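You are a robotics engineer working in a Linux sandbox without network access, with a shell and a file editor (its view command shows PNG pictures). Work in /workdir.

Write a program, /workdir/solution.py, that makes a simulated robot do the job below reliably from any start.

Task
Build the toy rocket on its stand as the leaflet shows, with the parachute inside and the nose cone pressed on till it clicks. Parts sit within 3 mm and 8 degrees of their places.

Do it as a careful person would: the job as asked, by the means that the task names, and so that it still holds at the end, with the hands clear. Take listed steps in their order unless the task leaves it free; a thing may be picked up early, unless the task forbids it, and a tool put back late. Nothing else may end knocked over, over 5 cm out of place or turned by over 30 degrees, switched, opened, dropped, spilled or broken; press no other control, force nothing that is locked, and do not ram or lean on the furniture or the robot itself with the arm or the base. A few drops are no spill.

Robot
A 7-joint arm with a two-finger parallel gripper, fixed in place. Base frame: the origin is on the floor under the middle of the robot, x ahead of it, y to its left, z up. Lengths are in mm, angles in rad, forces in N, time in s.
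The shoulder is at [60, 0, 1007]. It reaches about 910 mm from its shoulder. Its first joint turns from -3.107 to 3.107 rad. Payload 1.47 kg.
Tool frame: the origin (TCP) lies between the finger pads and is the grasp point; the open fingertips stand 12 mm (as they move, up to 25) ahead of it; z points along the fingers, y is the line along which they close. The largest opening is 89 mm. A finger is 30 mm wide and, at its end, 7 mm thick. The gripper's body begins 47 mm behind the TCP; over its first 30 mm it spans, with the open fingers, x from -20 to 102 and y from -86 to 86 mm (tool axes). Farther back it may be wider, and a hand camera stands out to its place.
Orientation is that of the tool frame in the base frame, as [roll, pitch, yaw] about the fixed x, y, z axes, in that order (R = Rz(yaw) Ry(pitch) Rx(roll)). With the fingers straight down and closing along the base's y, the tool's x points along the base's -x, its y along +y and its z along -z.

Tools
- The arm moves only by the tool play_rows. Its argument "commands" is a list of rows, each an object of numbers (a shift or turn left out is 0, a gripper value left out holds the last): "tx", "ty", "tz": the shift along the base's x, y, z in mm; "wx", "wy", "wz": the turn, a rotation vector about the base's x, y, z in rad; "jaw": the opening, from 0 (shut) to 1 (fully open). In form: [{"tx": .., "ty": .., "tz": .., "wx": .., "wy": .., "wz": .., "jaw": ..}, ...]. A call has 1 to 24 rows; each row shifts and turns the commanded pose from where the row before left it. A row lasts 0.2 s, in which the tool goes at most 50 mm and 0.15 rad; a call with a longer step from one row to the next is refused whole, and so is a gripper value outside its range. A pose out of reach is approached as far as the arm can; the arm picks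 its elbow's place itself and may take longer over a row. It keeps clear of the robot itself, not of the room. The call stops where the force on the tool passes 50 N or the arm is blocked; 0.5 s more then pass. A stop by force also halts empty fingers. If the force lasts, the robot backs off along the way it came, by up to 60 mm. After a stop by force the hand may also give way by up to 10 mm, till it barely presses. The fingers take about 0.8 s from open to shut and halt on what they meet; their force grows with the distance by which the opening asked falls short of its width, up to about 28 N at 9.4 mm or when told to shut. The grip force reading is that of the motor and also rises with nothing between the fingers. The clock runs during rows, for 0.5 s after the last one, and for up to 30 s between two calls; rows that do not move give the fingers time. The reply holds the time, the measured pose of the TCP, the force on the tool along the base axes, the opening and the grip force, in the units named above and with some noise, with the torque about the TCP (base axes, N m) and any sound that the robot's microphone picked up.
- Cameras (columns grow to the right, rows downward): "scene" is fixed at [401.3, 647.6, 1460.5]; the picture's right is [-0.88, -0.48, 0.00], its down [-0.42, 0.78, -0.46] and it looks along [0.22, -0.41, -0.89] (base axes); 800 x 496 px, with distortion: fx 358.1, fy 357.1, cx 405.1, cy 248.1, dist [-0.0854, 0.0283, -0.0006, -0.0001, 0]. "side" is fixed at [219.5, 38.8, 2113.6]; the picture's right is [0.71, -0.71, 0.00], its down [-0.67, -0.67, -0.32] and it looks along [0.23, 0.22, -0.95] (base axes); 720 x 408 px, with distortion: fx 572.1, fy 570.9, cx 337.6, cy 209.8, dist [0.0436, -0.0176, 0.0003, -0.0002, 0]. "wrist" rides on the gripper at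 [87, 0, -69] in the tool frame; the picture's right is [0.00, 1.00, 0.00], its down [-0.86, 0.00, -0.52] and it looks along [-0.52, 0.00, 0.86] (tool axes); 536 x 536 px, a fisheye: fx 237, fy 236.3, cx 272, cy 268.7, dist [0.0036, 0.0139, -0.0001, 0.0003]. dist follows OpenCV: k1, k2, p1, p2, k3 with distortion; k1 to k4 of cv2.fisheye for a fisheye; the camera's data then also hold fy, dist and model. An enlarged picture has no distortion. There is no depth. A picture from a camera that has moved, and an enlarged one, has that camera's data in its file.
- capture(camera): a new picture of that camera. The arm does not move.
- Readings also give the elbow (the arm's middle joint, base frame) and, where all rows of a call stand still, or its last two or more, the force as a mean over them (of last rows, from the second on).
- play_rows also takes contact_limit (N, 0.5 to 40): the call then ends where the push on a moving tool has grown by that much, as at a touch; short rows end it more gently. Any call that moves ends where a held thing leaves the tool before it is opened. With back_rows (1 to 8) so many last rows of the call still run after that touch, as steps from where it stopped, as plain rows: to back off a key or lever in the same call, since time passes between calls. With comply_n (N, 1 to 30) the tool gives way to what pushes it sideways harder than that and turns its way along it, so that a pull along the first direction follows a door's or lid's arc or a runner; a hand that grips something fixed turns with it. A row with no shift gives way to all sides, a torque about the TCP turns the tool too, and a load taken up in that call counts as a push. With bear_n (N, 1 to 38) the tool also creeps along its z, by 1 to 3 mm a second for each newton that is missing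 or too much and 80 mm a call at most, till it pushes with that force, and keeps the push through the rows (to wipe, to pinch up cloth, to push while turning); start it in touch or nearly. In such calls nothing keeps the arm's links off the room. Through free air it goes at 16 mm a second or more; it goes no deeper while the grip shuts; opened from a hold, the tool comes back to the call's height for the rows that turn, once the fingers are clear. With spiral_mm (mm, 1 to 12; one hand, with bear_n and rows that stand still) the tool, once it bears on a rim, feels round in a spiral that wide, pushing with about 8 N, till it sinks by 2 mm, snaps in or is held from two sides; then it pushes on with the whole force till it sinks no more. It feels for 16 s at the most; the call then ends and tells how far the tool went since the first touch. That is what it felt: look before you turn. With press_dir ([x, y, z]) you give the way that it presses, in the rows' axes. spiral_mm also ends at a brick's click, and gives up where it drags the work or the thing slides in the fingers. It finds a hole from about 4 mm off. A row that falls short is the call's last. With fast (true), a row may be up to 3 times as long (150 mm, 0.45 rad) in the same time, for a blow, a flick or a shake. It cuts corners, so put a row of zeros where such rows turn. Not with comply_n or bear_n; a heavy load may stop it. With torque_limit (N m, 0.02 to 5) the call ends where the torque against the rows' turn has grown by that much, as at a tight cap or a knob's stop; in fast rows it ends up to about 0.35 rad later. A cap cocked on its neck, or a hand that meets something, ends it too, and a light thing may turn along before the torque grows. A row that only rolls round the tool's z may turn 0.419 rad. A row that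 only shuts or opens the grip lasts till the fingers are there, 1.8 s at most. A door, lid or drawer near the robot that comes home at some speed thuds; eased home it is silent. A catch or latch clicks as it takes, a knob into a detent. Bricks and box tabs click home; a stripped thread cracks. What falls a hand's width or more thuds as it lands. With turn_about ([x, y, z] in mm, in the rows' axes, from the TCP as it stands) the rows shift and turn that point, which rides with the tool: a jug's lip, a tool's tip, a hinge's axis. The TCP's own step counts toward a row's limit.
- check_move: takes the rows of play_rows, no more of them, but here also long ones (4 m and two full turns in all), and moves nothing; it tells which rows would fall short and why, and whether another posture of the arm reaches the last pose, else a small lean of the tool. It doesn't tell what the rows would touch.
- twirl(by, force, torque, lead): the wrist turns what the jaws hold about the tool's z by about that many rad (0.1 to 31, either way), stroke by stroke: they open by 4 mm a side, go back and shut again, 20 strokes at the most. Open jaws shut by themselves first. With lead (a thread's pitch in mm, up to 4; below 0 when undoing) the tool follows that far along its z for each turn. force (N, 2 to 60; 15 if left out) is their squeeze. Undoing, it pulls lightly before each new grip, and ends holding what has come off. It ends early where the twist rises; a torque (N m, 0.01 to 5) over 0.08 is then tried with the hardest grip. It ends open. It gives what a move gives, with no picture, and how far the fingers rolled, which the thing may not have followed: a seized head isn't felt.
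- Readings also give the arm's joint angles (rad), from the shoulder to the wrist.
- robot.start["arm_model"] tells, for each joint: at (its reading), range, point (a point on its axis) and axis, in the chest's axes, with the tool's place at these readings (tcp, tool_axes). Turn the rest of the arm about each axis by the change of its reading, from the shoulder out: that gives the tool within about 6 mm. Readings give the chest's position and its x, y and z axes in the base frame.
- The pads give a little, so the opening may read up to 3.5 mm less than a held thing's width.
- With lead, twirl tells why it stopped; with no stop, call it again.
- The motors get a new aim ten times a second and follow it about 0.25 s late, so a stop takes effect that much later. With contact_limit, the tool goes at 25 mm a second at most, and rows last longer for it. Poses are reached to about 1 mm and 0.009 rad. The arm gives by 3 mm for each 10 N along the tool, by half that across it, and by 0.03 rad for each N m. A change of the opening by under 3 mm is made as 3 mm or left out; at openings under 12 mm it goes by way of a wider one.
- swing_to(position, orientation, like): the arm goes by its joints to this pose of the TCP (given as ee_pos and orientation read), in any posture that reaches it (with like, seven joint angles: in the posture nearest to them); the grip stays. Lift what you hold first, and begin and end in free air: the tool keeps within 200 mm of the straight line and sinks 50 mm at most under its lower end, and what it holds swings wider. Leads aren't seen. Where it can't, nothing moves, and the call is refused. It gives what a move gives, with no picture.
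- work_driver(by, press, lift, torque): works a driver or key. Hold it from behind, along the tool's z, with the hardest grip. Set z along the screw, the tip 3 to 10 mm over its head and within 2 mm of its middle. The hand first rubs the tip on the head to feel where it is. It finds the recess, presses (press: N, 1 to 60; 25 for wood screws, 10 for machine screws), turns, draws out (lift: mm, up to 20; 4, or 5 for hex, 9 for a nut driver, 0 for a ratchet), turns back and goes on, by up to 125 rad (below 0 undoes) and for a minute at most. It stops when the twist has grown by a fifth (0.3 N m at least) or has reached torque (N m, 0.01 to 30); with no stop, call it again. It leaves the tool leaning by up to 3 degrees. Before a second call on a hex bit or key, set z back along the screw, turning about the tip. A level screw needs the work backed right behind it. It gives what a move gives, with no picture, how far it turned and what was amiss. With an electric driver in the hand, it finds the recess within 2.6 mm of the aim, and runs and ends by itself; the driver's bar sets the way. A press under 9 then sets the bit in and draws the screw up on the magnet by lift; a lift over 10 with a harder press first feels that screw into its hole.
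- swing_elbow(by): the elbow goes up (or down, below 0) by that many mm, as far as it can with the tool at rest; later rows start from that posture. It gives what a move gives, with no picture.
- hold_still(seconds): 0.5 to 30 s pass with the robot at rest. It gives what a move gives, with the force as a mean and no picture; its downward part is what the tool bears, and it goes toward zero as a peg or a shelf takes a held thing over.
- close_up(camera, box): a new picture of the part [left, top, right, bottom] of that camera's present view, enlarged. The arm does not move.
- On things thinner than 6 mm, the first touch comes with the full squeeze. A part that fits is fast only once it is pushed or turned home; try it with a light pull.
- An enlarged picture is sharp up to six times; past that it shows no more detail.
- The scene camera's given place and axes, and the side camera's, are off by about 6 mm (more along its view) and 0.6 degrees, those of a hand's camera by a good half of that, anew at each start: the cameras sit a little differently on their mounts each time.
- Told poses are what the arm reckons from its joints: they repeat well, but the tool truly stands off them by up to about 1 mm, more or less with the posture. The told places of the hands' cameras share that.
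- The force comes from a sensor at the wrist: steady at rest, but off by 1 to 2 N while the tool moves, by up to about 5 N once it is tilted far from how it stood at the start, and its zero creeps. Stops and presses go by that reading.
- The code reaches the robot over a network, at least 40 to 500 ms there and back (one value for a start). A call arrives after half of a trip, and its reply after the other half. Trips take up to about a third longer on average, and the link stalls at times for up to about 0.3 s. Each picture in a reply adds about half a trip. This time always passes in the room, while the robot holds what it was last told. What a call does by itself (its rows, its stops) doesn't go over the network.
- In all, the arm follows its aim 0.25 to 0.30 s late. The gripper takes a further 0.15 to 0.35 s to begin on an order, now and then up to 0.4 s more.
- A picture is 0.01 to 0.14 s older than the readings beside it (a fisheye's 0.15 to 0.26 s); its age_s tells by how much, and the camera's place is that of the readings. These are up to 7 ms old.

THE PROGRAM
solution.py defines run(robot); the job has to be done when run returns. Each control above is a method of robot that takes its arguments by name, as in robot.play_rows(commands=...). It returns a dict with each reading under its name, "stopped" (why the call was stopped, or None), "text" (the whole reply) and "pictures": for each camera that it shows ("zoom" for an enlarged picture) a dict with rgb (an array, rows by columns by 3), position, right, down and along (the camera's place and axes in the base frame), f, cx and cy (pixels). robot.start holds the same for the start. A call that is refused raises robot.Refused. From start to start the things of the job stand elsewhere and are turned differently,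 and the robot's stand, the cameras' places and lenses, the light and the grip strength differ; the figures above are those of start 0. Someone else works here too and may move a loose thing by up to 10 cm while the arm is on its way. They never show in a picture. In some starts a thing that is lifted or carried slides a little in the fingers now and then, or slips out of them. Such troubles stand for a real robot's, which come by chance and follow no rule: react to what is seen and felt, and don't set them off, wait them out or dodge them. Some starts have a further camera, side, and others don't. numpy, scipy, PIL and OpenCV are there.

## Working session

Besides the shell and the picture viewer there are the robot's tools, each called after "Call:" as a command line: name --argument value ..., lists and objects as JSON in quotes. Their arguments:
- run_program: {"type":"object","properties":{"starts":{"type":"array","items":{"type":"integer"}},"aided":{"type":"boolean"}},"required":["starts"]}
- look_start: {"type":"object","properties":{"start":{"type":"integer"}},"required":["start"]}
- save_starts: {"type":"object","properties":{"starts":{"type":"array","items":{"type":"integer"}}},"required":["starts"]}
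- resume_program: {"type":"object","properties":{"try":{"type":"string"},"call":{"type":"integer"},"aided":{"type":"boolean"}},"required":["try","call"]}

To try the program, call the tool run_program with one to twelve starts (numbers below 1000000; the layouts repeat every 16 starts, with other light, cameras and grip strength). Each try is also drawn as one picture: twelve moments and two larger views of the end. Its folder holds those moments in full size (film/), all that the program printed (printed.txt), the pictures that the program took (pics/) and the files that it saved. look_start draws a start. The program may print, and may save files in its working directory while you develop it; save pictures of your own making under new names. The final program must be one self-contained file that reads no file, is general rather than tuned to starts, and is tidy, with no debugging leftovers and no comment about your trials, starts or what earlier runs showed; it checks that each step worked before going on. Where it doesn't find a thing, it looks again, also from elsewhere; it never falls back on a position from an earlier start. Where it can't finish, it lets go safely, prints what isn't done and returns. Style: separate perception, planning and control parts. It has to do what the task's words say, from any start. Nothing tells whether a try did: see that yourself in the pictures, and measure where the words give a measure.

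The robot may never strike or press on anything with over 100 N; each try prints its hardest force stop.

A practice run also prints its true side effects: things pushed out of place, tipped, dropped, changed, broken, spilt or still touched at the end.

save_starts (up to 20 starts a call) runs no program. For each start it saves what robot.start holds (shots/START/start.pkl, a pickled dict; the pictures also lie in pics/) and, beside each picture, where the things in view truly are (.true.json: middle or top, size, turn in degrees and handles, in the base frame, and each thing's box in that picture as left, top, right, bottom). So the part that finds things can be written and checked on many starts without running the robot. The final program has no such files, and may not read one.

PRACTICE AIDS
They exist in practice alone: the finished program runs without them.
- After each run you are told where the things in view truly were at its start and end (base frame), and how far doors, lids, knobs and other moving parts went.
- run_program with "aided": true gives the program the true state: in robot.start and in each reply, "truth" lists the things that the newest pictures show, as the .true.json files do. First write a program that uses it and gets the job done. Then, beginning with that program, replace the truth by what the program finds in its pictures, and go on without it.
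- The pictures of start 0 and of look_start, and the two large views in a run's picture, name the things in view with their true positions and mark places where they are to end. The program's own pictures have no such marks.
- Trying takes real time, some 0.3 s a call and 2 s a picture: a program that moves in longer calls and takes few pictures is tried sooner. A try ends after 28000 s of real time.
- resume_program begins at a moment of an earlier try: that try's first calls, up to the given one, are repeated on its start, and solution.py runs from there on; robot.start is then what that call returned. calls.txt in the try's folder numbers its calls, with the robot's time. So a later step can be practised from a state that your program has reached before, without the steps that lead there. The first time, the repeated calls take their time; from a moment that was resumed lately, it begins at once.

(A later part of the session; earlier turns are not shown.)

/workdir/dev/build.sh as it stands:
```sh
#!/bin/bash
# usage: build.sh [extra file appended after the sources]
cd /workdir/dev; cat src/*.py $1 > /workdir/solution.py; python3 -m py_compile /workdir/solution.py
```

```bash
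cd /workdir/dev && cat src/80_job.py | head -420
```

```text
# ======================================================================================
# The job: what is known, and how the hand gets about
# ======================================================================================

class Bench:
    """What is known about the table and the things on it."""

    def __init__(self):
        self.table = None
        self.leaflet, self.holder, self.stand, self.tail, self.tube, self.parachute, self.nose = (
            Thing(part) for part in (LEAFLET, HOLDER, STAND, TAIL, TUBE, PARACHUTE, NOSE))
        self.fins = [Thing(FIN) for _ in FIN_PLACES]
        self.held = None                    # the thing in the fingers,
        self.grip = self.offset = None      # how it was taken, and its pose in the tool frame

    def things(self, *left_out):
        """All things whose place is known, but for the one in the fingers and those named."""
        everything = [self.leaflet, self.holder, *self.fins, self.stand, self.nose, self.parachute, self.tail, self.tube]
        return [t for t in everything if t.pose is not None and t is not self.held and t not in left_out]

    def family(self, thing):
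        """A thing with all that it sits on and carries."""
        return [other for other in self.things() if other.root is thing.root]

    def loose_parts(self, *left_out):
        """The rocket's parts that stand or lie about by themselves."""
        return [thing for thing in self.things(self.leaflet, self.holder, self.stand, *left_out) if not thing.base]

    def stocked_fins(self):
        """The fins that are in the holder, or may be."""
        return [fin for fin in self.fins if fin.base is self.holder or fin.pose is None]

    def note(self, thing, pose, slack=1.0):
        """Takes down a thing's pose. Its family goes along with it, unless it is a mere fin."""
        if thing.pose is not None and thing.part is not FIN:
            move = pose @ thing.pose.inv()
            for other in self.family(thing):
                other.pose, other.slack = move @ other.pose, slack
        thing.pose, thing.slack = pose, slack

    @staticmethod
    def lose(thing):
        """Takes down that a thing is no longer where it was."""
        thing.trail = thing.centre * [1, 1, 0] + UP * TABLE
        thing.pose, thing.base, thing.home, thing.misses = None, None, False, []


class Mover:
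    """Takes the hand through free air."""

    def __init__(self, arm, planner, bench):
        self.arm, self.planner, self.bench = arm, planner, bench

    def hand(self):
        held = self.bench.held
        return Hand(self.arm.width, self.bench.offset(held.part.skin) if held else None)

    def check(self, stopped=None):
        """Raises Trouble if the held thing is gone or a move was cut short."""
        arm, bench, thing = self.arm, self.bench, self.bench.held
        if thing and stopped:
            arm.wait(1.0)
        if thing and arm.width < 0.5 * bench.grip.width:
            bench.held, thing.pose = None, arm.pose @ bench.offset
            bench.lose(thing)
            raise Trouble(f'the {thing.part.name} slipped out of the fingers')
        if stopped:
            raise Trouble(f'a move was stopped: {stopped}')

    def slide(self, goal, speed, **options):
        self.check(self.arm.slide(goal, speed, **options))

    def travel(self, goal, opening=None, headroom=HEADROOM):
        arm, obstacles = self.arm, Obstacles(self.bench.things())
        if opening is not None and not self.bench.held and abs(opening - arm.width) > 3:
            arm.set_jaws(opening)
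        for by_joints, height, margin in ((headroom > 0, headroom, 14), (False, headroom, 14), (True, 0, 4), (False, 0, 4)):
            legs = self.planner.route(arm.joints, arm.stance, goal, self.hand(), obstacles, height, by_joints, margin)
            if legs is not None and self.follow(legs):
                return
        raise Trouble('there is no free way')

    def follow(self, legs):
        """Goes along a route. Returns False if the robot refuses its swing."""
        arm = self.arm
        for stance, posture in legs:
            if posture is None:
                self.check(arm.play(blend(arm.stance, stance, 35), rest=1 + (stance is legs[-1][0])))
                continue
            if self.bench.held:         # a swing is too brisk for carrying, and only rights the elbow afterwards
                stopped = arm.play(self.planner.kinematics.sweep(arm.joints, posture, 35))
                self.check(stopped != OUT_OF_REACH and stopped)
                if not stopped and np.abs(arm.joints - posture).max() < 0.2:
                    continue
            try:
                stopped = arm.swing(pose_of(stance), posture)
            except Trouble:
                return False
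            self.check(stopped)
        return True


# ======================================================================================
# The job: looking
# ======================================================================================

class Scout:
    """Moves the hand camera about to find and measure things."""

    def __init__(self, mover, eyes):
        self.mover, self.eyes = mover, eyes
        self.arm, self.planner, self.bench = mover.arm, mover.planner, mover.bench
        self.stations = []

    @staticmethod
    def station(angle):
        """A pose high over the table, looking outward and down."""
        return pose_of([*(SHOULDER + 430 * heading(angle))[:2], TABLE + 310, 0, -0.6, 0])

    def overview(self):
        picture, bench = self.eyes.whole(), self.bench
        fingers, rest = hand_solids(self.arm.width)
        solids = fingers + rest[:5] + (Thing(bench.held.part, bench.offset).solids if bench.held else [])
        return Overview(picture, [solid.at(self.arm.pose) for solid in solids])

    def screens(self, tool, *left_out):
        """The faces that may hide a thing from the camera."""
        bench = self.bench
        faces = [tool(hand_shape(self.arm.width).faces)] + [thing.faces for thing in bench.things(*left_out)]
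        return faces + ([(tool @ bench.offset)(bench.held.part.shape.faces)] if bench.held else [])

    def survey(self):
        """Looks over the table from above and finds what is on it."""
        arm, bench = self.arm, self.bench
        arm.slide(raised(arm.aim, max(0, TABLE + 320 - arm.aim.p[2])), 30, opening=FULL_OPENING)
        ahead = float(np.clip(azimuth(arm.pose.p), -1.6, 1.6))
        for angle in (ahead, ahead / 2, 0, 1, -1):
            arm.swing(self.station(angle), self.planner.kinematics.posture(self.station(angle)))
            self.eyes.calibrate()
            views = [self.overview()]
            corners = TableTop(views).corners
            if corners is not None:
                break
        else:
            raise Trouble('the table was not found')
        middle = azimuth(np.r_[corners.mean(0), 0])
        self.stations = [self.station(middle + math.copysign(1, angle - middle) * k) for k in (0.45, 0, -0.45)]
        for station in self.stations:
            self.mover.travel(station)
            self.eyes.calibrate()
            views.append(self.overview())
        bench.table = TableTop(views)
        bench.note(bench.leaflet, find_leaflet(views, bench.table)[0], 10)
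        for thing in (bench.holder, bench.stand, bench.nose, bench.parachute, bench.tail, bench.tube):
            score, pose = Evidence(thing.part, views, bench.things()).search(bench.table)[0]
            if score > 0.2:
                bench.note(thing, pose, 8)
            if thing is bench.holder and thing.pose is not None:
                self.stock([thing.pose @ place for place in FIN_PLACES], 8)

    def stock(self, poses, slack):
        """Takes down that the holder has fins at these poses."""
        bench = self.bench
        fins = sorted(bench.stocked_fins(), key=lambda fin: fin.base is None)
        for fin, pose in itertools.zip_longest(fins, poses):
            if pose is not None:
                fin.base, fin.pose, fin.slack = bench.holder, pose, slack
            elif fin.base:
                bench.lose(fin)

    def look_at(self, point):
        self.mover.travel(self.planner.lookout(point, self.mover.hand(), Obstacles(self.bench.things())), FULL_OPENING)

    def measure(self, thing, reach, rough=False):
        """Fits a thing in an enlarged picture. Tells whether it is there."""
        bench = self.bench
        picture, tool = self.eyes.close(thing.pose(thing.part.skin), reach + 4)
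        pose, share = fit_resting(thing.part, thing.levelled, picture, self.screens(tool, thing), reach, rough)
        if share < 0.5:
            return False
        if thing is bench.holder:
            ways = [pose, spun(pose, math.pi)] if thing.slack > 2 else [pose]
            screens = self.screens(tool, *bench.family(thing))
            pose, fins = fit_fins(ways, picture, screens, len(bench.stocked_fins()))
        bench.note(thing, pose)
        if thing is bench.holder:
            self.stock(fins, 1.0)
        return True

    def study(self, thing):
        """Fits a thing that may lie anyhow, in enlarged pictures from two sides. Tells whether it is there."""
        bench, part, sightings = self.bench, thing.part, []
        if part in (HOLDER, STAND):
            self.look_at(thing.centre)
            return self.measure(thing, 14, True)
        aside = 80 * heading(azimuth(thing.centre) + QUARTER)
        for point in sorted([thing.centre + aside, thing.centre - aside], key=lambda p: np.linalg.norm(p - self.arm.pose.p)):
            self.look_at(point)
            picture, tool = self.eyes.close(thing.pose(part.skin), 22)
            sightings.append(Sighting(part.shape, picture, self.screens(tool, thing)))
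        pose, share = fit_fallen(part, thing.pose, sightings, distractions(part, bench.things(thing)))
        if share < 0.5:
            return False
        bench.note(thing, part.levelled(pose))
        if part is FIN and any(np.linalg.norm((bench.holder.pose @ place)(FIN.centre) - thing.centre) < 5 for place in FIN_PLACES):
            thing.base = bench.holder
        return True

    def review(self):
        """Checks in a whole picture that the loose things nearby are where they were. Returns those that aren't."""
        bench, view, gone = self.bench, self.overview(), []
        for thing in bench.things(bench.leaflet):
            if thing.base is None and math.hypot(*(thing.centre - view.picture.pose.p)[:2]) < 330:
                score, seen = Evidence(thing.part, [view], bench.things(thing)).score(thing.pose)
                if seen > 0.5 and score < 0.15:
                    gone.append(thing)
        return gone

    def inspect(self, thing):
        """Goes over a loose thing and measures it, and looks for whatever has moved around there."""
        if thing.pose is not None:
            self.look_at(thing.centre)
            gone = [other for other in self.review() if other is not thing]
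            there = self.measure(thing, 14, True)
            for other in gone:
                self.locate(other)
            if there:
                return
        if not self.locate(thing):
            raise Trouble(f'the {thing.part.name} was not found')

    def locate(self, thing):
        """Looks for a thing that is not where it was: from near there, then from all over. Tells if it was found."""
        bench, views, tried, before = self.bench, [], [], thing.pose
        others = bench.things(*bench.family(thing))
        if before is None and thing.trail is not None:
            self.look_at(thing.trail)
        stations = sorted(self.stations, key=lambda pose: np.linalg.norm(pose.p - self.arm.pose.p))
        for station in [None] + stations:
            if station:
                self.mover.travel(station, FULL_OPENING)
            views.append(self.overview())
            for score, pose in Evidence(thing.part, views, others).search(bench.table)[:2]:
                centre = pose(thing.part.centre)
                new = radius(centre) < 900 and all(np.linalg.norm(centre - p) > 15 for p in tried)
                if new and score > (0.15 if station is stations[-1] else 0.3):
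                    tried.append(centre)
                    bench.note(thing, pose, 8)
                    if self.study(thing):
                        return True
        if before is None:
            thing.pose = None
        else:
            bench.note(thing, before, 8)
        return False

    def fit_grip(self, *points):
        """Measures how the held part sits in the fingers, in a picture that also shows these points.

        Returns that picture and the tool's pose.
        """
        bench, part = self.bench, self.bench.held.part
        low = (self.arm.pose @ bench.offset)(part.skin[part.skin[:, 2] < 60])
        picture, tool = self.eyes.close(np.vstack([low, *points]), 6)
        offset, share = fit_held(part, bench.offset, picture.seen_in(tool), self.arm.width, -tool.R[2])
        if share > 0.4:
            change = np.linalg.norm(offset(part.skin) - bench.offset(part.skin), axis=1).max()
            bench.offset = offset
            if change > 5:
                raise Trouble(f'the {part.name} has slid in the fingers')
        return picture, tool

    def check_grip(self):
        held = self.arm.pose @ self.bench.offset
        self.fit_grip(held(self.bench.held.part.skin) - UP * 25)

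    def sight(self, base, place):
        """Measures the held part and its base in one picture. Returns the tool's pose that seats the part."""
        bench, part = self.bench, self.bench.held.part
        picture, tool = self.fit_grip(base.pose(base.part.skin[base.part.skin[:, 2] > base.part.height - 45]))
        pose, share = fit_resting(base.part, base.levelled, picture, self.screens(tool, base), 5, False)
        if share < 0.5:
            base.root.slack = 8
            raise Trouble(f'the {base.part.name} is not where it was')
        bench.note(base, pose)
        seat = base.pose @ place
        if not part.period:
            seat = spun(seat, (seat.inv() @ tool @ bench.offset).yaw)
        return seat @ bench.offset.inv()

    def height_over_seat(self, thing):
        """How far above its seat a fitted part stands, or None if it is not seen there."""
        seat, depth = thing.base.pose @ thing.place, FITTINGS[thing.part].depth
        skin = seat(thing.part.skin)
        picture, tool = self.eyes.close(np.vstack([skin, skin + UP * (thing.pose.p[2] - seat.p[2])]), 8)
        height, share = fit_height(thing.part, seat, depth, picture, self.screens(tool, thing))
        if share < 0.45:
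            return None
        thing.pose = raised(seat, height if height > 4 else 0)
        return height


# ======================================================================================
# The job: handling
# ======================================================================================

GIVE = 0.15         # mm by which the arm yields to a newton across the tool


class Fitter:
    """Picks parts up, and fits them by feel."""

    def __init__(self, scout):
        self.scout, self.mover = scout, scout.mover
        self.arm, self.planner, self.bench = scout.arm, scout.planner, scout.bench
        self.free = np.zeros(3)     # the force that is read while nothing is touched

    @property
    def load(self):
        return self.arm.force - self.free

    def touch(self, depth):
        """Feels its way down by up to `depth` mm. Tells whether the hand or what it holds has come to bear on something."""
        self.arm.wait()
        self.free = self.arm.force
        for _ in range(round(depth / 0.8)):
            self.mover.slide(raised(self.arm.aim, -0.8), 1, rest=2)
            print('  touch', self.arm.pose.p.round(1), self.load.round(1))
            if self.load[2] > 1.0:
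                return True
        return False

    def nudge(self, thing, tool, shift):
        """Pushes a thing along with the shut fingers. For a flat one they go just clear of what it lies on."""
        arm, mover = self.arm, self.mover
        mover.travel(backed(tool, 70), 0)
        mover.slide(raised(tool, 2), 5, contact_limit=5)
        if mover.hand().height(tool) + TABLE - thing.floor < 4 and self.touch(6):
            tool = raised(arm.aim, 0.5 * self.load[2] + 0.7)
        mover.slide(tool, 2, rest=0)
        thing.pose = thing.pose.shifted(shift)
        self.bench.lose(thing)
        mover.slide(tool.shifted(shift), 4, contact_limit=6)
        mover.slide(backed(arm.aim, 70).shifted(-5 * unit(shift)), 12)

    def pick(self, thing, grip):
        arm, planner, bench = self.arm, self.planner, self.bench
        thing.misses.append(grip)
        aside = planner.sidestep(thing, bench.things())
        self.mover.travel(planner.approach(thing, grip), grip.opening)
        if not self.scout.measure(thing, 5):
            raise Trouble(f'the {thing.part.name} is not where it was')
        tool = raised(thing.pose @ grip.open, 1.5 * grip.by_edges)
        self.mover.slide(planner.approach(thing, grip), 10, rest=0)
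        self.mover.slide(tool, 5, contact_limit=6)
        arm.settle(tool, np.zeros(3), 0.5)
        if grip.by_edges:
            self.touch(8)
        slip = (grip.open.p - thing.pose.inv()(arm.pose.p)) @ grip.open.R * [1, 0, 1]
        arm.set_jaws(0)
        if not grip.width - 4 < arm.width < grip.width + 2.5 or arm.width < 1.4:
            arm.set_jaws(grip.opening)
            raise Trouble(f'the fingers did not close on the {thing.part.name}')
        bench.held, bench.grip, bench.offset = thing, grip, grip.shut.inv().shifted(slip)
        thing.base, thing.misses = None, []
        for pose in planner.lift(thing, arm.aim, aside):
            self.mover.slide(pose, 6)

    def thread_fin(self, seated, foot):
        """Feels the held fin into its slot.

        The slot's neck and lips have no lead-in, so the fin is drawn across the neck and eased inward.
        """
        axes, way, touch = (seated @ self.bench.offset).R, 0, 1.0
        for _ in range(36):
            error, force = (self.arm.pose(foot) - seated(foot)) @ axes, self.load @ axes
            inside = FITTINGS[FIN].depth - error[2]
            print('  inside', round(inside, 1), error.round(2)[:2], force.round(1))
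            if force[2] < 1.8:
                if inside > touch + 3.5:
                    return
                step = [GIVE * force[0], GIVE * force[1] * (inside > touch + 0.5), min(-1.3, inside)]
            elif abs(force[0]) > 0.45 * force[2]:
                step = [1.5 * GIVE * force[0], 0, 0]
            else:
                if way * error[1] > 1.6 or way * force[1] < -3.5:
                    way = -way
                way, touch = way or -math.copysign(1, error[1]), inside
                step = [GIVE * force[0] - 0.2, 0.55 * way, 0.7 * (force[2] > 4.5)]
            self.mover.slide(self.arm.aim.shifted(axes @ step), 1.5, rest=2)
        raise Trouble('the fin did not go into its slot')

    def lower(self, point, floor, most, seat=True, click=False):
        """Takes a point of the tool frame down to the height `floor`, giving way sideways where it is guided.

        With `seat`, it goes on till it bears firmly there; with `click`, till it has clicked too. It never
        pushes much harder than `most`. Returns how far above the floor it has ended.
        """
        arm, last = self.arm, math.inf
        if arm.pose(point)[2] - floor > 3 and self.load[2] < 2:
            arm.slide(raised(arm.aim, floor + 0.5 - arm.pose(point)[2]), 3, contact_limit=6, rest=2)
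            self.mover.check()
        for _ in range(45):
            left, force = arm.pose(point)[2] - floor, self.load
            print('  press', round(left, 2), force.round(1))
            firm = arm.clicked if click else left < 2.5 and force[2] > 5 and last - left < 0.4
            if firm or force[2] > most or left < (-4 if seat else 1.5):
                break
            last = left
            self.mover.slide(arm.aim.shifted(GIVE * force * [1, 1, 0] - UP * (2 + click)), 1.5, rest=2)
        if force[2] > 2:
            self.mover.slide(raised(arm.aim, 0.45 * (force[2] - 1)), 2, rest=0)
        return left

    def let_go(self, pose):
        """Opens the fingers and draws them back; the thing stays at `pose`."""
        thing = self.bench.held
        self.arm.set_jaws(self.bench.grip.width + RELEASE_SPARE)
        self.bench.held, thing.pose = None, pose
```

```bash
cd /workdir/dev && sed -n 420,706p src/80_job.py
```

```text
        self.bench.held, thing.pose = None, pose
        self.mover.slide(backed(self.arm.aim, 45), 12)

    def release(self):
        """The last resort: lowers what is held till it rests on something, and lets go of it there."""
        arm = self.arm
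        arm.slide(raised(arm.aim, -self.mover.hand().height(arm.aim)), 5, contact_limit=3)
        self.let_go(arm.pose @ self.bench.offset)

    def insert(self, base, place):
        """Fits the held part on its base and lets go. Tells whether it was felt to reach its seat."""
        arm, bench, thing = self.arm, self.bench, self.bench.held
        fitting = FITTINGS[thing.part]
        hover = self.planner.hover(base.pose @ place @ bench.offset.inv(), place, base)
        self.mover.travel(raised(hover, 25))
        self.scout.check_grip()
        try:
            self.mover.slide(hover, 5, contact_limit=4)
            seated, foot = self.scout.sight(base, place), bench.offset.p
            short = self.planner.shortfall(thing.part, bench.offset.inv(), base)
            if short is None:
                raise Trouble(f'the fingers are in the way of the {thing.part.name}')
            thing.place = base.pose.inv() @ seated @ bench.offset
            if thing.part is FIN:
                seated = seated.shifted(-0.4 * (seated @ bench.offset).R[:, 0])
            over = raised(seated, fitting.depth + 3)
            self.mover.slide(raised(seated, max(arm.aim.p[2] - seated.p[2], base.part.height - place.p[2] + 6)), 8, rest=0)
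            self.mover.slide(over, 5, rest=2, contact_limit=4)
            arm.settle(over, foot, 0.35)
            self.free = arm.force
            if thing.part is FIN:
                self.thread_fin(seated, foot)
            left = self.lower(foot, seated(foot)[2] + short, 14, seat=not short) + short
            print(thing.part.name, 'left', round(left, 2), 'planned', short)
            if left > fitting.depth - fitting.least + 2:
                raise Trouble(f'the {thing.part.name} did not go in')
        except Trouble:
            if not bench.held:      # it may have dropped into its place
                thing.base, thing.place, thing.pose = base, place, raised(base.pose @ place, fitting.depth)
                arm.set_jaws(fitting.thickness + RELEASE_SPARE)
            arm.slide(raised(arm.aim, max(0, hover.p[2] + 25 - arm.aim.p[2])), 4)
            raise
        thing.base, thing.slack = base, base.slack
        self.let_go(raised(base.pose @ thing.place, max(left, 0)))
        return abs(left) < 2 and not short

    def push_home(self, thing, most):
        """Pushes a fitted part down with the fingertips. Tells whether it has reached its seat."""
        arm, fitting = self.arm, FITTINGS[thing.part]
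        tool = self.planner.pushing(thing, self.bench.things())
        if tool is None:
            raise Trouble(f'there is no way to push on the {thing.part.name}')
        height = (thing.base.pose @ thing.place).inv()(thing.pose.p)[2]
        self.mover.travel(raised(thing.base.pose @ thing.place @ tool, height + 25), fitting.span)
        if not self.scout.measure(thing.base if thing.part is FIN else thing, 5):
            thing.root.slack = 8
            raise Trouble(f'the {thing.part.name} is not where it was')
        tool, tip = thing.base.pose @ thing.place @ tool, UP * fingertip(fitting.span)
        self.mover.slide(raised(tool, height + 8), 6, rest=2)
        arm.settle(raised(tool, height + 8), tip, 0.6)
        self.free = arm.force
        left = self.lower(tip, tool(tip)[2], most, seat=thing.part is not PARACHUTE, click=thing.part is NOSE)
        print(thing.part.name, 'pushed, left', round(left, 2), arm.clicked)
        thing.pose = raised(thing.base.pose @ thing.place, left if left > 3 else 0)
        self.mover.slide(raised(arm.aim, 30), 10)
        return left < 3

    def put_down(self, pose):
        """Sets the held thing down at a pose on the table."""
        bench, part = self.bench, self.bench.held.part
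        self.mover.travel(raised(pose @ bench.offset.inv(), LIFTS.get(part, 20)), headroom=HEADROOM * (part is not STAND))
        if part is not STAND:
            self.scout.check_grip()
        tool = pose @ bench.offset.inv()
        self.mover.slide(raised(tool, 5 + max(0, -self.mover.hand().height(tool))), 5, contact_limit=6)
        self.touch(10)
        self.let_go(pose)


# ======================================================================================
# The job: its steps
# ======================================================================================

class Builder:
    """Builds the rocket in the leaflet's order, and tries each step again when it goes wrong."""

    def __init__(self, robot):
        self.arm, self.bench, self.planner = Arm(robot), Bench(), Planner(Kinematics(robot.start))
        self.mover = Mover(self.arm, self.planner, self.bench)
        self.scout = Scout(self.mover, Eyes(robot, self.arm))
        self.fitter = Fitter(self.scout)
        bench = self.bench
        self.steps = [([bench.tail], bench.stand), (bench.fins, bench.tail), ([bench.tube], bench.tail),
                      ([bench.parachute], bench.tube), ([bench.nose], bench.tube)]

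    def free_places(self, part):
        taken = [fin.place.p for fin in self.bench.fins if part is FIN and fin.base is self.bench.tail]
        return [place for place in FITTINGS[part].places if all(np.linalg.norm(place.p - p) > 5 for p in taken)]

    def plan_placing(self, thing, grip, base):
        return self.planner.placing(thing.part, grip, base, self.free_places(thing.part), self.bench.things(thing))

    def plan_parking(self, thing):
        """A function that plans how to set the thing down, given a grip, its width and a manner."""
        others = self.bench.things(thing)
        sites = self.planner.sites(thing.centre, others, self.bench.table, 160)
        return lambda grip, width, manner: self.planner.parking(thing.part, grip, width, manner, sites, others)

    def plan_picking(self, thing, base=None):
        """A grip that suits the thing's place on the base or, failing that, one by which it can be stood up
        on the table, or at least be laid down more handily. None if there is no such grip."""
        things, choices = self.bench.things(), list(grips(thing))
        grip = base and self.planner.picking(thing, things, choices, lambda grip: self.plan_placing(thing, grip.shut, base))
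        if grip:
            return grip
        if thing.part is FIN:
            choices += list(nips(thing)) + ([] if thing.base else list(pinches(thing)))
        parking = self.plan_parking(thing)
        for manner in (STANDING, LYING, ANYHOW):
            grip = grip or self.planner.picking(thing, things, choices, lambda grip: parking(grip.shut, grip.width, manner))
        return grip

    def fetch(self, things, base):
        """Picks up one of some like things. If none can be gripped as it lies, one is pushed into the open."""
        bench, scout = self.bench, self.scout
        if things[0].part is FIN and bench.stocked_fins():
            scout.inspect(bench.holder)
        known = [thing for thing in things if thing.pose is not None or scout.locate(thing)]
        if not known:
            for other in bench.loose_parts():       # it may have knocked one of them away, and lie in its place
                scout.inspect(other)
            raise Trouble(f'the {things[0].part.name} was not found')
        known.sort(key=lambda thing: (len(thing.misses) // 2, not thing.base, not thing.upright, -radius(thing.centre)))
        for thing in known:
            if not thing.base:
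                scout.inspect(thing)
            grip = (thing.base or len(thing.misses) < 4) and self.plan_picking(thing, base)
            if grip:
                return self.fitter.pick(thing, grip)
        self.make_room(known)
        raise Trouble(f'the {things[0].part.name} could not be gripped where it was')

    def make_room(self, things):
        """Pushes one of the things into the open or, failing that, sets aside a loose part that is next to it."""
        bench = self.bench
        for thing in things:
            plan = not thing.base and self.planner.nudging(thing, bench.things(), bench.table)
            if plan:
                return self.fitter.nudge(thing, *plan)
        loose = [(np.linalg.norm(other.centre - things[0].centre), other) for other in bench.loose_parts(*things)]
        for distance, other in sorted(loose, key=first):
            grip = distance < 150 and self.plan_picking(other)
            if grip:
                self.fitter.pick(other, grip)
                return self.park()

    def park(self):
        """Sets what is held down on a free spot, upright if the grip allows."""
        bench = self.bench
        if not bench.held:
            return
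        bench.held.pose = self.arm.pose @ bench.offset
        parking = self.plan_parking(bench.held)
        for manner in (STANDING, LYING, ANYHOW):
            plan = parking(bench.offset.inv(), bench.grip.width, manner)
            if plan:
                return self.fitter.put_down(plan[1])
        raise Trouble(f'there is no place for the {bench.held.part.name}')

    def place_stand(self):
        """Measures the stand and, while it is bare, brings it within easy reach if it is not."""
        bench, stand = self.bench, self.bench.stand
        if bench.held is not stand:
            self.scout.inspect(stand)
            if 330 < radius(stand.centre) < 670 or bench.tail.base:
                return
            if bench.held:
                self.park()
                self.scout.inspect(stand)
        stand.slack = 8
        sites = self.planner.sites(stand.pose.p, bench.things(stand), bench.table)
        if not sites:
            raise Trouble('there is no room for the stand within reach')
        site = Pose(stand.pose.R, sites[0])
        if not bench.held:
            hand, obstacles = Hand(30), Obstacles(bench.things(stand))
            grip = self.planner.picking(stand, bench.things(), grips(stand),
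                                        lambda grip: [self.planner.strain([site @ grip.shut], hand, obstacles)])
            if grip is None:
                raise Trouble('the stand is out of reach')
            self.fitter.pick(stand, grip)
        self.fitter.put_down(site)
        stand.slack = 8
        self.scout.inspect(stand)

    def check_home(self, thing, felt_home):
        """Looks at a part that has been fitted. Tells whether it sits fully in its place."""
        scout, thing.home = self.scout, False
        height = scout.height_over_seat(thing)
        if height is None:
            scout.look_at(thing.centre)
            height = scout.height_over_seat(thing)
        if height is None:
            thing.root.slack = 8
            if scout.measure(thing.base, 5):
                self.bench.lose(thing)
            raise Trouble(f'the {thing.part.name} is not in its place')
        if thing.part is PARACHUTE:
            thing.home = height < 14
        else:
            thing.home = height < 5 and (self.arm.clicked if thing.part is NOSE else felt_home)
        return thing.home

    def secure(self, thing, felt_home):
        """Makes sure that a part that has been fitted is home, and pushes it there if need be."""
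        if not self.check_home(thing, felt_home):
            if not self.check_home(thing, self.fitter.push_home(thing, 42 if thing.part in (NOSE, TUBE) else 25)):
                raise Trouble(f'the {thing.part.name} is not home')

    def advance(self, things, base):
        """Gets one more of the things home on the base."""
        bench = self.bench
        if bench.stand.slack > 2 or bench.held is bench.stand:
            self.place_stand()
        for thing in things:
            if thing.base is base and not thing.home:
                self.scout.look_at(thing.centre)
                return self.secure(thing, False)
        if bench.held not in things:
            self.park()
        for _ in range(6):
            if not bench.held:
                self.fetch([thing for thing in things if not thing.home], base)
            thing, self.arm.heard = bench.held, ''
            plan = not bench.grip.by_edges and self.plan_placing(thing, bench.offset.inv(), base)
            if plan:
                return self.secure(thing, self.fitter.insert(base, plan[1]))
            self.park()
        raise Trouble(f'there is no way to fit the {things[0].part.name}')

    def complete(self, things, base):
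        """Gets all the things home on the base. Several are looked over once more, since one may have upset another."""
        while not all(thing.home for thing in things):
            self.advance(things, base)
        if len(things) > 1:
            self.scout.look_at(base.centre)
            for thing in things:
                self.secure(thing, True)

    def persist(self, attempts, step, *arguments):
        for attempts_left in reversed(range(attempts)):
            try:
                return step(*arguments)
            except Trouble as trouble:
                if not attempts_left:
                    raise
                print('Trying again:', trouble)
                if not self.bench.held:
                    self.arm.slide(backed(self.arm.aim, 30), 10, contact_limit=10)

    def build(self):
        self.persist(4, self.scout.survey)
        for things, base in self.steps:
            self.persist(10 + 5 * len(things), self.complete, things, base)

    def withdraw(self):
        """Sets down what the fingers still hold, and takes the hand clear."""
        try:
            self.persist(5, self.park)
        finally:
            if self.bench.held:
                self.fitter.release()
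        self.persist(3, self.mover.travel, self.scout.station(azimuth(self.arm.pose.p)), FULL_OPENING)

    def unfinished(self):
        return [thing.part.name for things, _ in self.steps for thing in things if not thing.home]


def run(robot):
    builder = Builder(robot)
    for stage in (builder.build, builder.withdraw):
        try:
            stage()
        except Exception as error:
            print('Giving up:', error if isinstance(error, Trouble) else repr(error))
    missing = builder.unfinished()
    print('Not fitted: ' + ', '.join(missing) if missing else 'The rocket is built.')
```

```bash
cd /workdir/dev && cat x_dbg.py; cat x_none.py; cat sm.sh; cat sm.py; (time python3 dry.py 9) 2>&1 | tail -8
```

```text
# ---- development wrappers
import pickle as _pk, time as _time, traceback as _tb
_LOG=open('trace.txt','w'); _N=[0]; _DEPTH=[0]; _CALLS=[0]
def _t(*a): _LOG.write(' '.join(str(x) for x in a)+'\n'); _LOG.flush()
_print=print
def print(*a):
    _t('PRINT',*a)
    if str(a[0])[:1].isupper(): _print(*a)
def _r(v,n=1): return np.round(np.asarray(v,float),n).tolist()
def _overlay(tag,sightings,pose):
    s=sightings[0]; im=s.picture.rgb[:,:,::-1].copy()
    im=(255*(im/255.)**0.7).astype(np.uint8)
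    _,px,_=s.edges(pose)
    for u in px: cv2.circle(im,(int(u[0]*8),int(u[1]*8)),6,(0,255,0),-1,cv2.LINE_AA,3)
    cv2.putText(im,tag,(5,18),0,0.55,(0,255,255),2)
    _N[0]+=1; cv2.imwrite(f'o{_N[0]:03d}.jpg',im); return f'o{_N[0]:03d}'
_fr=fit_resting
def fit_resting(part,pose,picture,screens,reach,rough):
    t=_time.time(); p,sh=_fr(part,pose,picture,screens,reach,rough)
    n=_overlay(f'{part.name} {sh:.2f}',[Sighting(part.shape,picture,screens)],p) if reach>2 else ''
    if n: _pk.dump(dict(kind='rest',part=part.name,pose=(pose.R,pose.p),out=(p.R,p.p),data=picture.data,cam=(picture.pose.R,picture.pose.p),screens=list(screens),reach=reach,rough=rough),open(n+'.pkl','wb'))
    _t('  fit',n,part.name,'share %.2f'%sh,'at',_r(p.p),'yaw %.1f'%math.degrees(p.yaw),'axis',_r(p.axis,3),'moved',_r(p.p-pose.p))
    return p,sh
_fh=fit_held
def fit_held(part,offset,picture,width,down):
    p,sh=_fh(part,offset,picture,width,down)
    n=_overlay(f'held {part.name} {sh:.2f}',[Sighting(part.shape,picture,[hand_shape(width).faces])],p)
    d=p@offset.inv()
    _pk.dump(dict(kind='held',part=part.name,pose=(offset.R,offset.p),out=(p.R,p.p),data=picture.data,cam=(picture.pose.R,picture.pose.p),width=width,down=down),open(n+'.pkl','wb'))
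    _t('  held',n,part.name,'share %.2f'%sh,'slid',_r(d.p,2),'turn',_r(turn_vector(d.R),3))
    return p,sh
_call=Arm.call
def _call2(self,control,**k):
    try: st=_call(self,control,**k)
    except Trouble as e: _t('REFUSED',e); raise
    r=self.reading; _CALLS[0]+=1
    o={a:b for a,b in k.items() if a not in('commands','like','position','orientation')}
    rows=k.get('commands',[]); tot=[sum(x.get(a,0) for x in rows) for a in ('tx','ty','tz')]
    extra=[l for l in r['text'].split('\n') if ':' not in l or l.split(':')[0] not in ('t','ee_pos','orientation','ft_force','ft_torque','width','finger_force','joint angles','elbow','chest position','chest axes','mean force',"joints allow a turn about the tool's z of")]
    _t(f"#{_CALLS[0]} t{r['t']:.0f}",control[:9],len(rows),_r(tot),o or '',[x['jaw'] for x in rows if 'jaw' in x][:1] or '','->',_r(r['ee_pos']),'F',_r(self.force),'w',r['width'],'q',_r(r['joint angles'],1),'|',' '.join(extra)[:260])
    return st
Arm.call=_call2
for _n in ('whole','close'):
    def _w(f):
        def g(self,*a,**k):
            r=f(self,*a,**k); _CALLS[0]+=1; return r
        return g
    setattr(Eyes,_n,_w(getattr(Eyes,_n)))
_fht=fit_height
def fit_height(part,seat,depth,picture,screens):
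    h,sh=_fht(part,seat,depth,picture,screens)
    n=_overlay(f'height {part.name} {h:.1f} {sh:.2f}',[Sighting(part.shape,picture,screens)],seat.shifted(UP*h))
    _pk.dump(dict(kind='height',part=part.name,pose=(seat.R,seat.p),out=(seat.R,seat.p+UP*h),data=picture.data,cam=(picture.pose.R,picture.pose.p),screens=list(screens),depth=depth),open(n+'.pkl','wb'))
    _t('  height',n,part.name,'%.1f share %.2f'%(h,sh)); return h,sh
_ov=Scout.overview
def _ov2(self):
    v=_ov(self); _N[0]+=1; n=f'o{_N[0]:03d}'; cv2.imwrite(n+'.jpg',v.picture.rgb[:,:,::-1])
    _pk.dump(dict(kind='view',data=v.picture.data,cam=(v.picture.pose.R,v.picture.pose.p),open=v.open,things=[(t.part.name,t.pose.R,t.pose.p) for t in self.bench.things()],table=self.bench.table and self.bench.table.corners),open(n+'.pkl','wb'))
    _t('  view',n,*['%s %.2f/%.1f'%(t.part.name[:5],*Evidence(t.part,[v],self.bench.things(t)).score(t.pose)) for t in self.bench.things(self.bench.leaflet) if t.base is None and math.hypot(*(t.centre-v.picture.pose.p)[:2])<330]); return v
Scout.overview=_ov2
_se=Evidence.search
def _se2(self,table):
    r=_se(self,table); _t('  search',self.part.name,*['%.2f%s%s'%(s,'U' if p.axis[2]>.9 else 'L',_r(p(self.part.centre)[:2],0)) for s,p in r[:3]]); return r
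Evidence.search=_se2
_sw=Arm.swing
def _sw2(self,pose,joints):
    r=_sw(self,pose,joints)
    if np.abs(self.joints-joints).max()>0.15: _t('  swing wanted',_r(joints),'got',_r(self.joints))
    return r
Arm.swing=_sw2
for _c in (Builder,Fitter,Scout,Mover):
  for _n,_f in list(vars(_c).items()):
    if _n in ('advance','place_stand','secure','fetch','pick','insert','push_home','put_down','inspect','locate','survey','travel','park','study','nudge'):
        def _w(f,n):
            def g(self,*a,**k):
                _t('>>',n,*[(x[0] if isinstance(x,list) and x else x).part.name for x in a if isinstance(x[0] if isinstance(x,list) and x else x,Thing)])
                return f(self,*a,**k)
            return g
        setattr(_c,_n,_w(_f,_n))

_ff=fit_fallen
def fit_fallen(part,pose,sightings,solids):
    t=_time.time(); p,sh=_ff(part,pose,sightings,solids)
    n=_overlay(f'fallen {part.name} {sh:.2f}',sightings[:1],p); _overlay('',sightings[1:],p)
    _pk.dump(dict(kind='fallen',part=part.name,pose=(pose.R,pose.p),out=(p.R,p.p),datas=[s.picture.data for s in sightings],cams=[(s.picture.pose.R,s.picture.pose.p) for s in sightings],screens=[s.screens for s in sightings],solids=[(s.spans,s.turned,s.pose.R,s.pose.p) for s in solids]),open(n+'.pkl','wb'))
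    _t('  fallen',n,part.name,'share %.2f'%sh,'centre',_r(p(part.centre)),'up',_r(p.R[2],2),'%.0fs'%(_time.time()-t)); return p,sh
_pick=Fitter.pick
def _pick2(self,thing,grip):
    _t('  grip',thing.part.name[:4],'E%.0f'%grip.width if grip.by_edges else 'S','%.0f/%.0f'%(math.degrees(lean_of(thing.pose@grip.open)),math.degrees(lean_of(grip.shut))),'r%.0f'%radius(thing.centre))
    return _pick(self,thing,grip)
Fitter.pick=_pick2

_rb=Builder.build
def _rb2(self):
    try: return _rb(self)
    except Trouble: raise
    except Exception: _print(_tb.format_exc()); raise
Builder.build=_rb2
python3 /workdir/dev/sm.py "$@" | sed 's/{Trying again: \(there is no way to grip\)[^}]*}/NG/g; s/; the commanded pose is now the measured one//g; s/Trying again: //g; s/the held thing left the tool/LEFT/g; s/<#[0-9]* heard: snap>/SNAP/g; s/ slipped out of the fingers/ SLIP/g; s/  */ /g' | cut -c1-${W:-1100}
"""compact summary of runs: sm.py RUN"""
import sys,glob,re,ast
import numpy as np
for d in sorted(glob.glob(f'/workdir/runs/{sys.argv[1]}_start*'),key=lambda d:int(d.split('start')[-1])):
    if len(sys.argv)>2 and d.split('start')[-1] not in sys.argv[2:]: continue
    o=[];n=0;peak=0;lat=0
    try: L=open(d+'/trace.txt').read().split('\n')
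    except FileNotFoundError: continue
    for l in L:
        if l.startswith('>> advance'): o.append('\n  '+l.split()[2][:4]+':'); n=0
        m=re.match(r'  held (o\d+) .* share ([\d.]+) slid (\[.*\]) turn (\[.*\])',l)
        if m:
            s=np.array(ast.literal_eval(m[3])); t=np.array(ast.literal_eval(m[4]))
            if np.linalg.norm(s)>2 or np.linalg.norm(t)>0.03 or float(m[2])<0.6: o.append(f'HELD {m[1]} {m[2]} {s.round(1).tolist()} {t.round(2).tolist()}')
        m=re.match(r'  fit (o\d+) (.*) share ([\d.]+) .* moved (\[.*\])',l)
        if m and float(m[3])<0.7: o.append(f'FIT {m[1]} {m[2][:4]} {m[3]}')
        m=re.match(r'  height (o\d+) .* (\S+) share (\S+)',l)
        if m: o.append(f'h{m[2]}'+(f'({m[1]} {m[3]})' if float(m[3])<0.65 else ''))
        m=re.match(r'  fallen (o\d+) .* share (\S+) centre (\[.*\]) up (\[.*\])',l)
        if m: o.append(f"FALLEN {m[1]} {m[2]} z{ast.literal_eval(m[3])[2]:.0f} {m[4].replace(' ','')}")
        if l.startswith('  grip') and (' E' in l or 'fin' not in l and 'nose' not in l and int(l.split()[3].split('/')[1])>45): o.append('G'+l[11:])
        if l.startswith('PRINT   inside'): n+=1
        if l.startswith('PRINT   press'):
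            f=[float(x) for x in l[l.index('[')+1:-1].split()]; peak=max(peak,f[2]); lat=max(lat,np.hypot(f[0],f[1]))
        m=re.match(r'PRINT [a-z].* left ([-\d.]+) (\S+) ?(\S*)',l)
        if m: o.append((f'n{n} ' if n else '')+('P' if 'pushed' in l else '')+f'L{float(m[1]):.1f}'+(f'/{float(m[3]):.0f}' if m[3] and float(m[3]) else '')+f' F{peak:.0f}/{lat:.0f}'); peak=lat=n=0
        elif re.match(r'PRINT [A-Z]',l) or l.startswith('REFUSED') or l.startswith('>> locate') or l.startswith('>> put_down') or l.startswith('>> nudge'): o.append('{'+l.replace('PRINT ','').replace('>> ','')[:130]+'}')
        if l.startswith('#') and not l.endswith('| ') and 'force on the tool changed' not in l: o.append('<'+l.split()[0]+' '+l.split('| ')[-1][:110]+'>')
    t=" ".join(x for k,x in enumerate(o) if not (k>3 and x in o[k-4:k] and x[0] in "{\n" and o[k-1] in o[k-5:k-1]))
    rows=t.split('\n'); rows=[r if re.search('[{<]|HELD|FIT',r) or k==0 else r.replace('\n','') for k,r in enumerate(rows)]
    print(d.split('/')[-1],re.sub(' +',' ',' |'.join(rows)))
9 tail 6/6 finb 18/18 push finb 6/6 finb 6/6 finb 0/0 body 0/0 para 6/6 nose 27/72 | 159 calls 10s

real	0m10.518s
user	0m10.587s
sys	0m0.052s
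```

```bash
cd /workdir/dev && bash build.sh x_dbg.py && tail -3 ../solution.py | cut -c1-80
```

```text
    except Trouble: raise
    except Exception: _print(_tb.format_exc()); raise
Builder.build=_rb2
```

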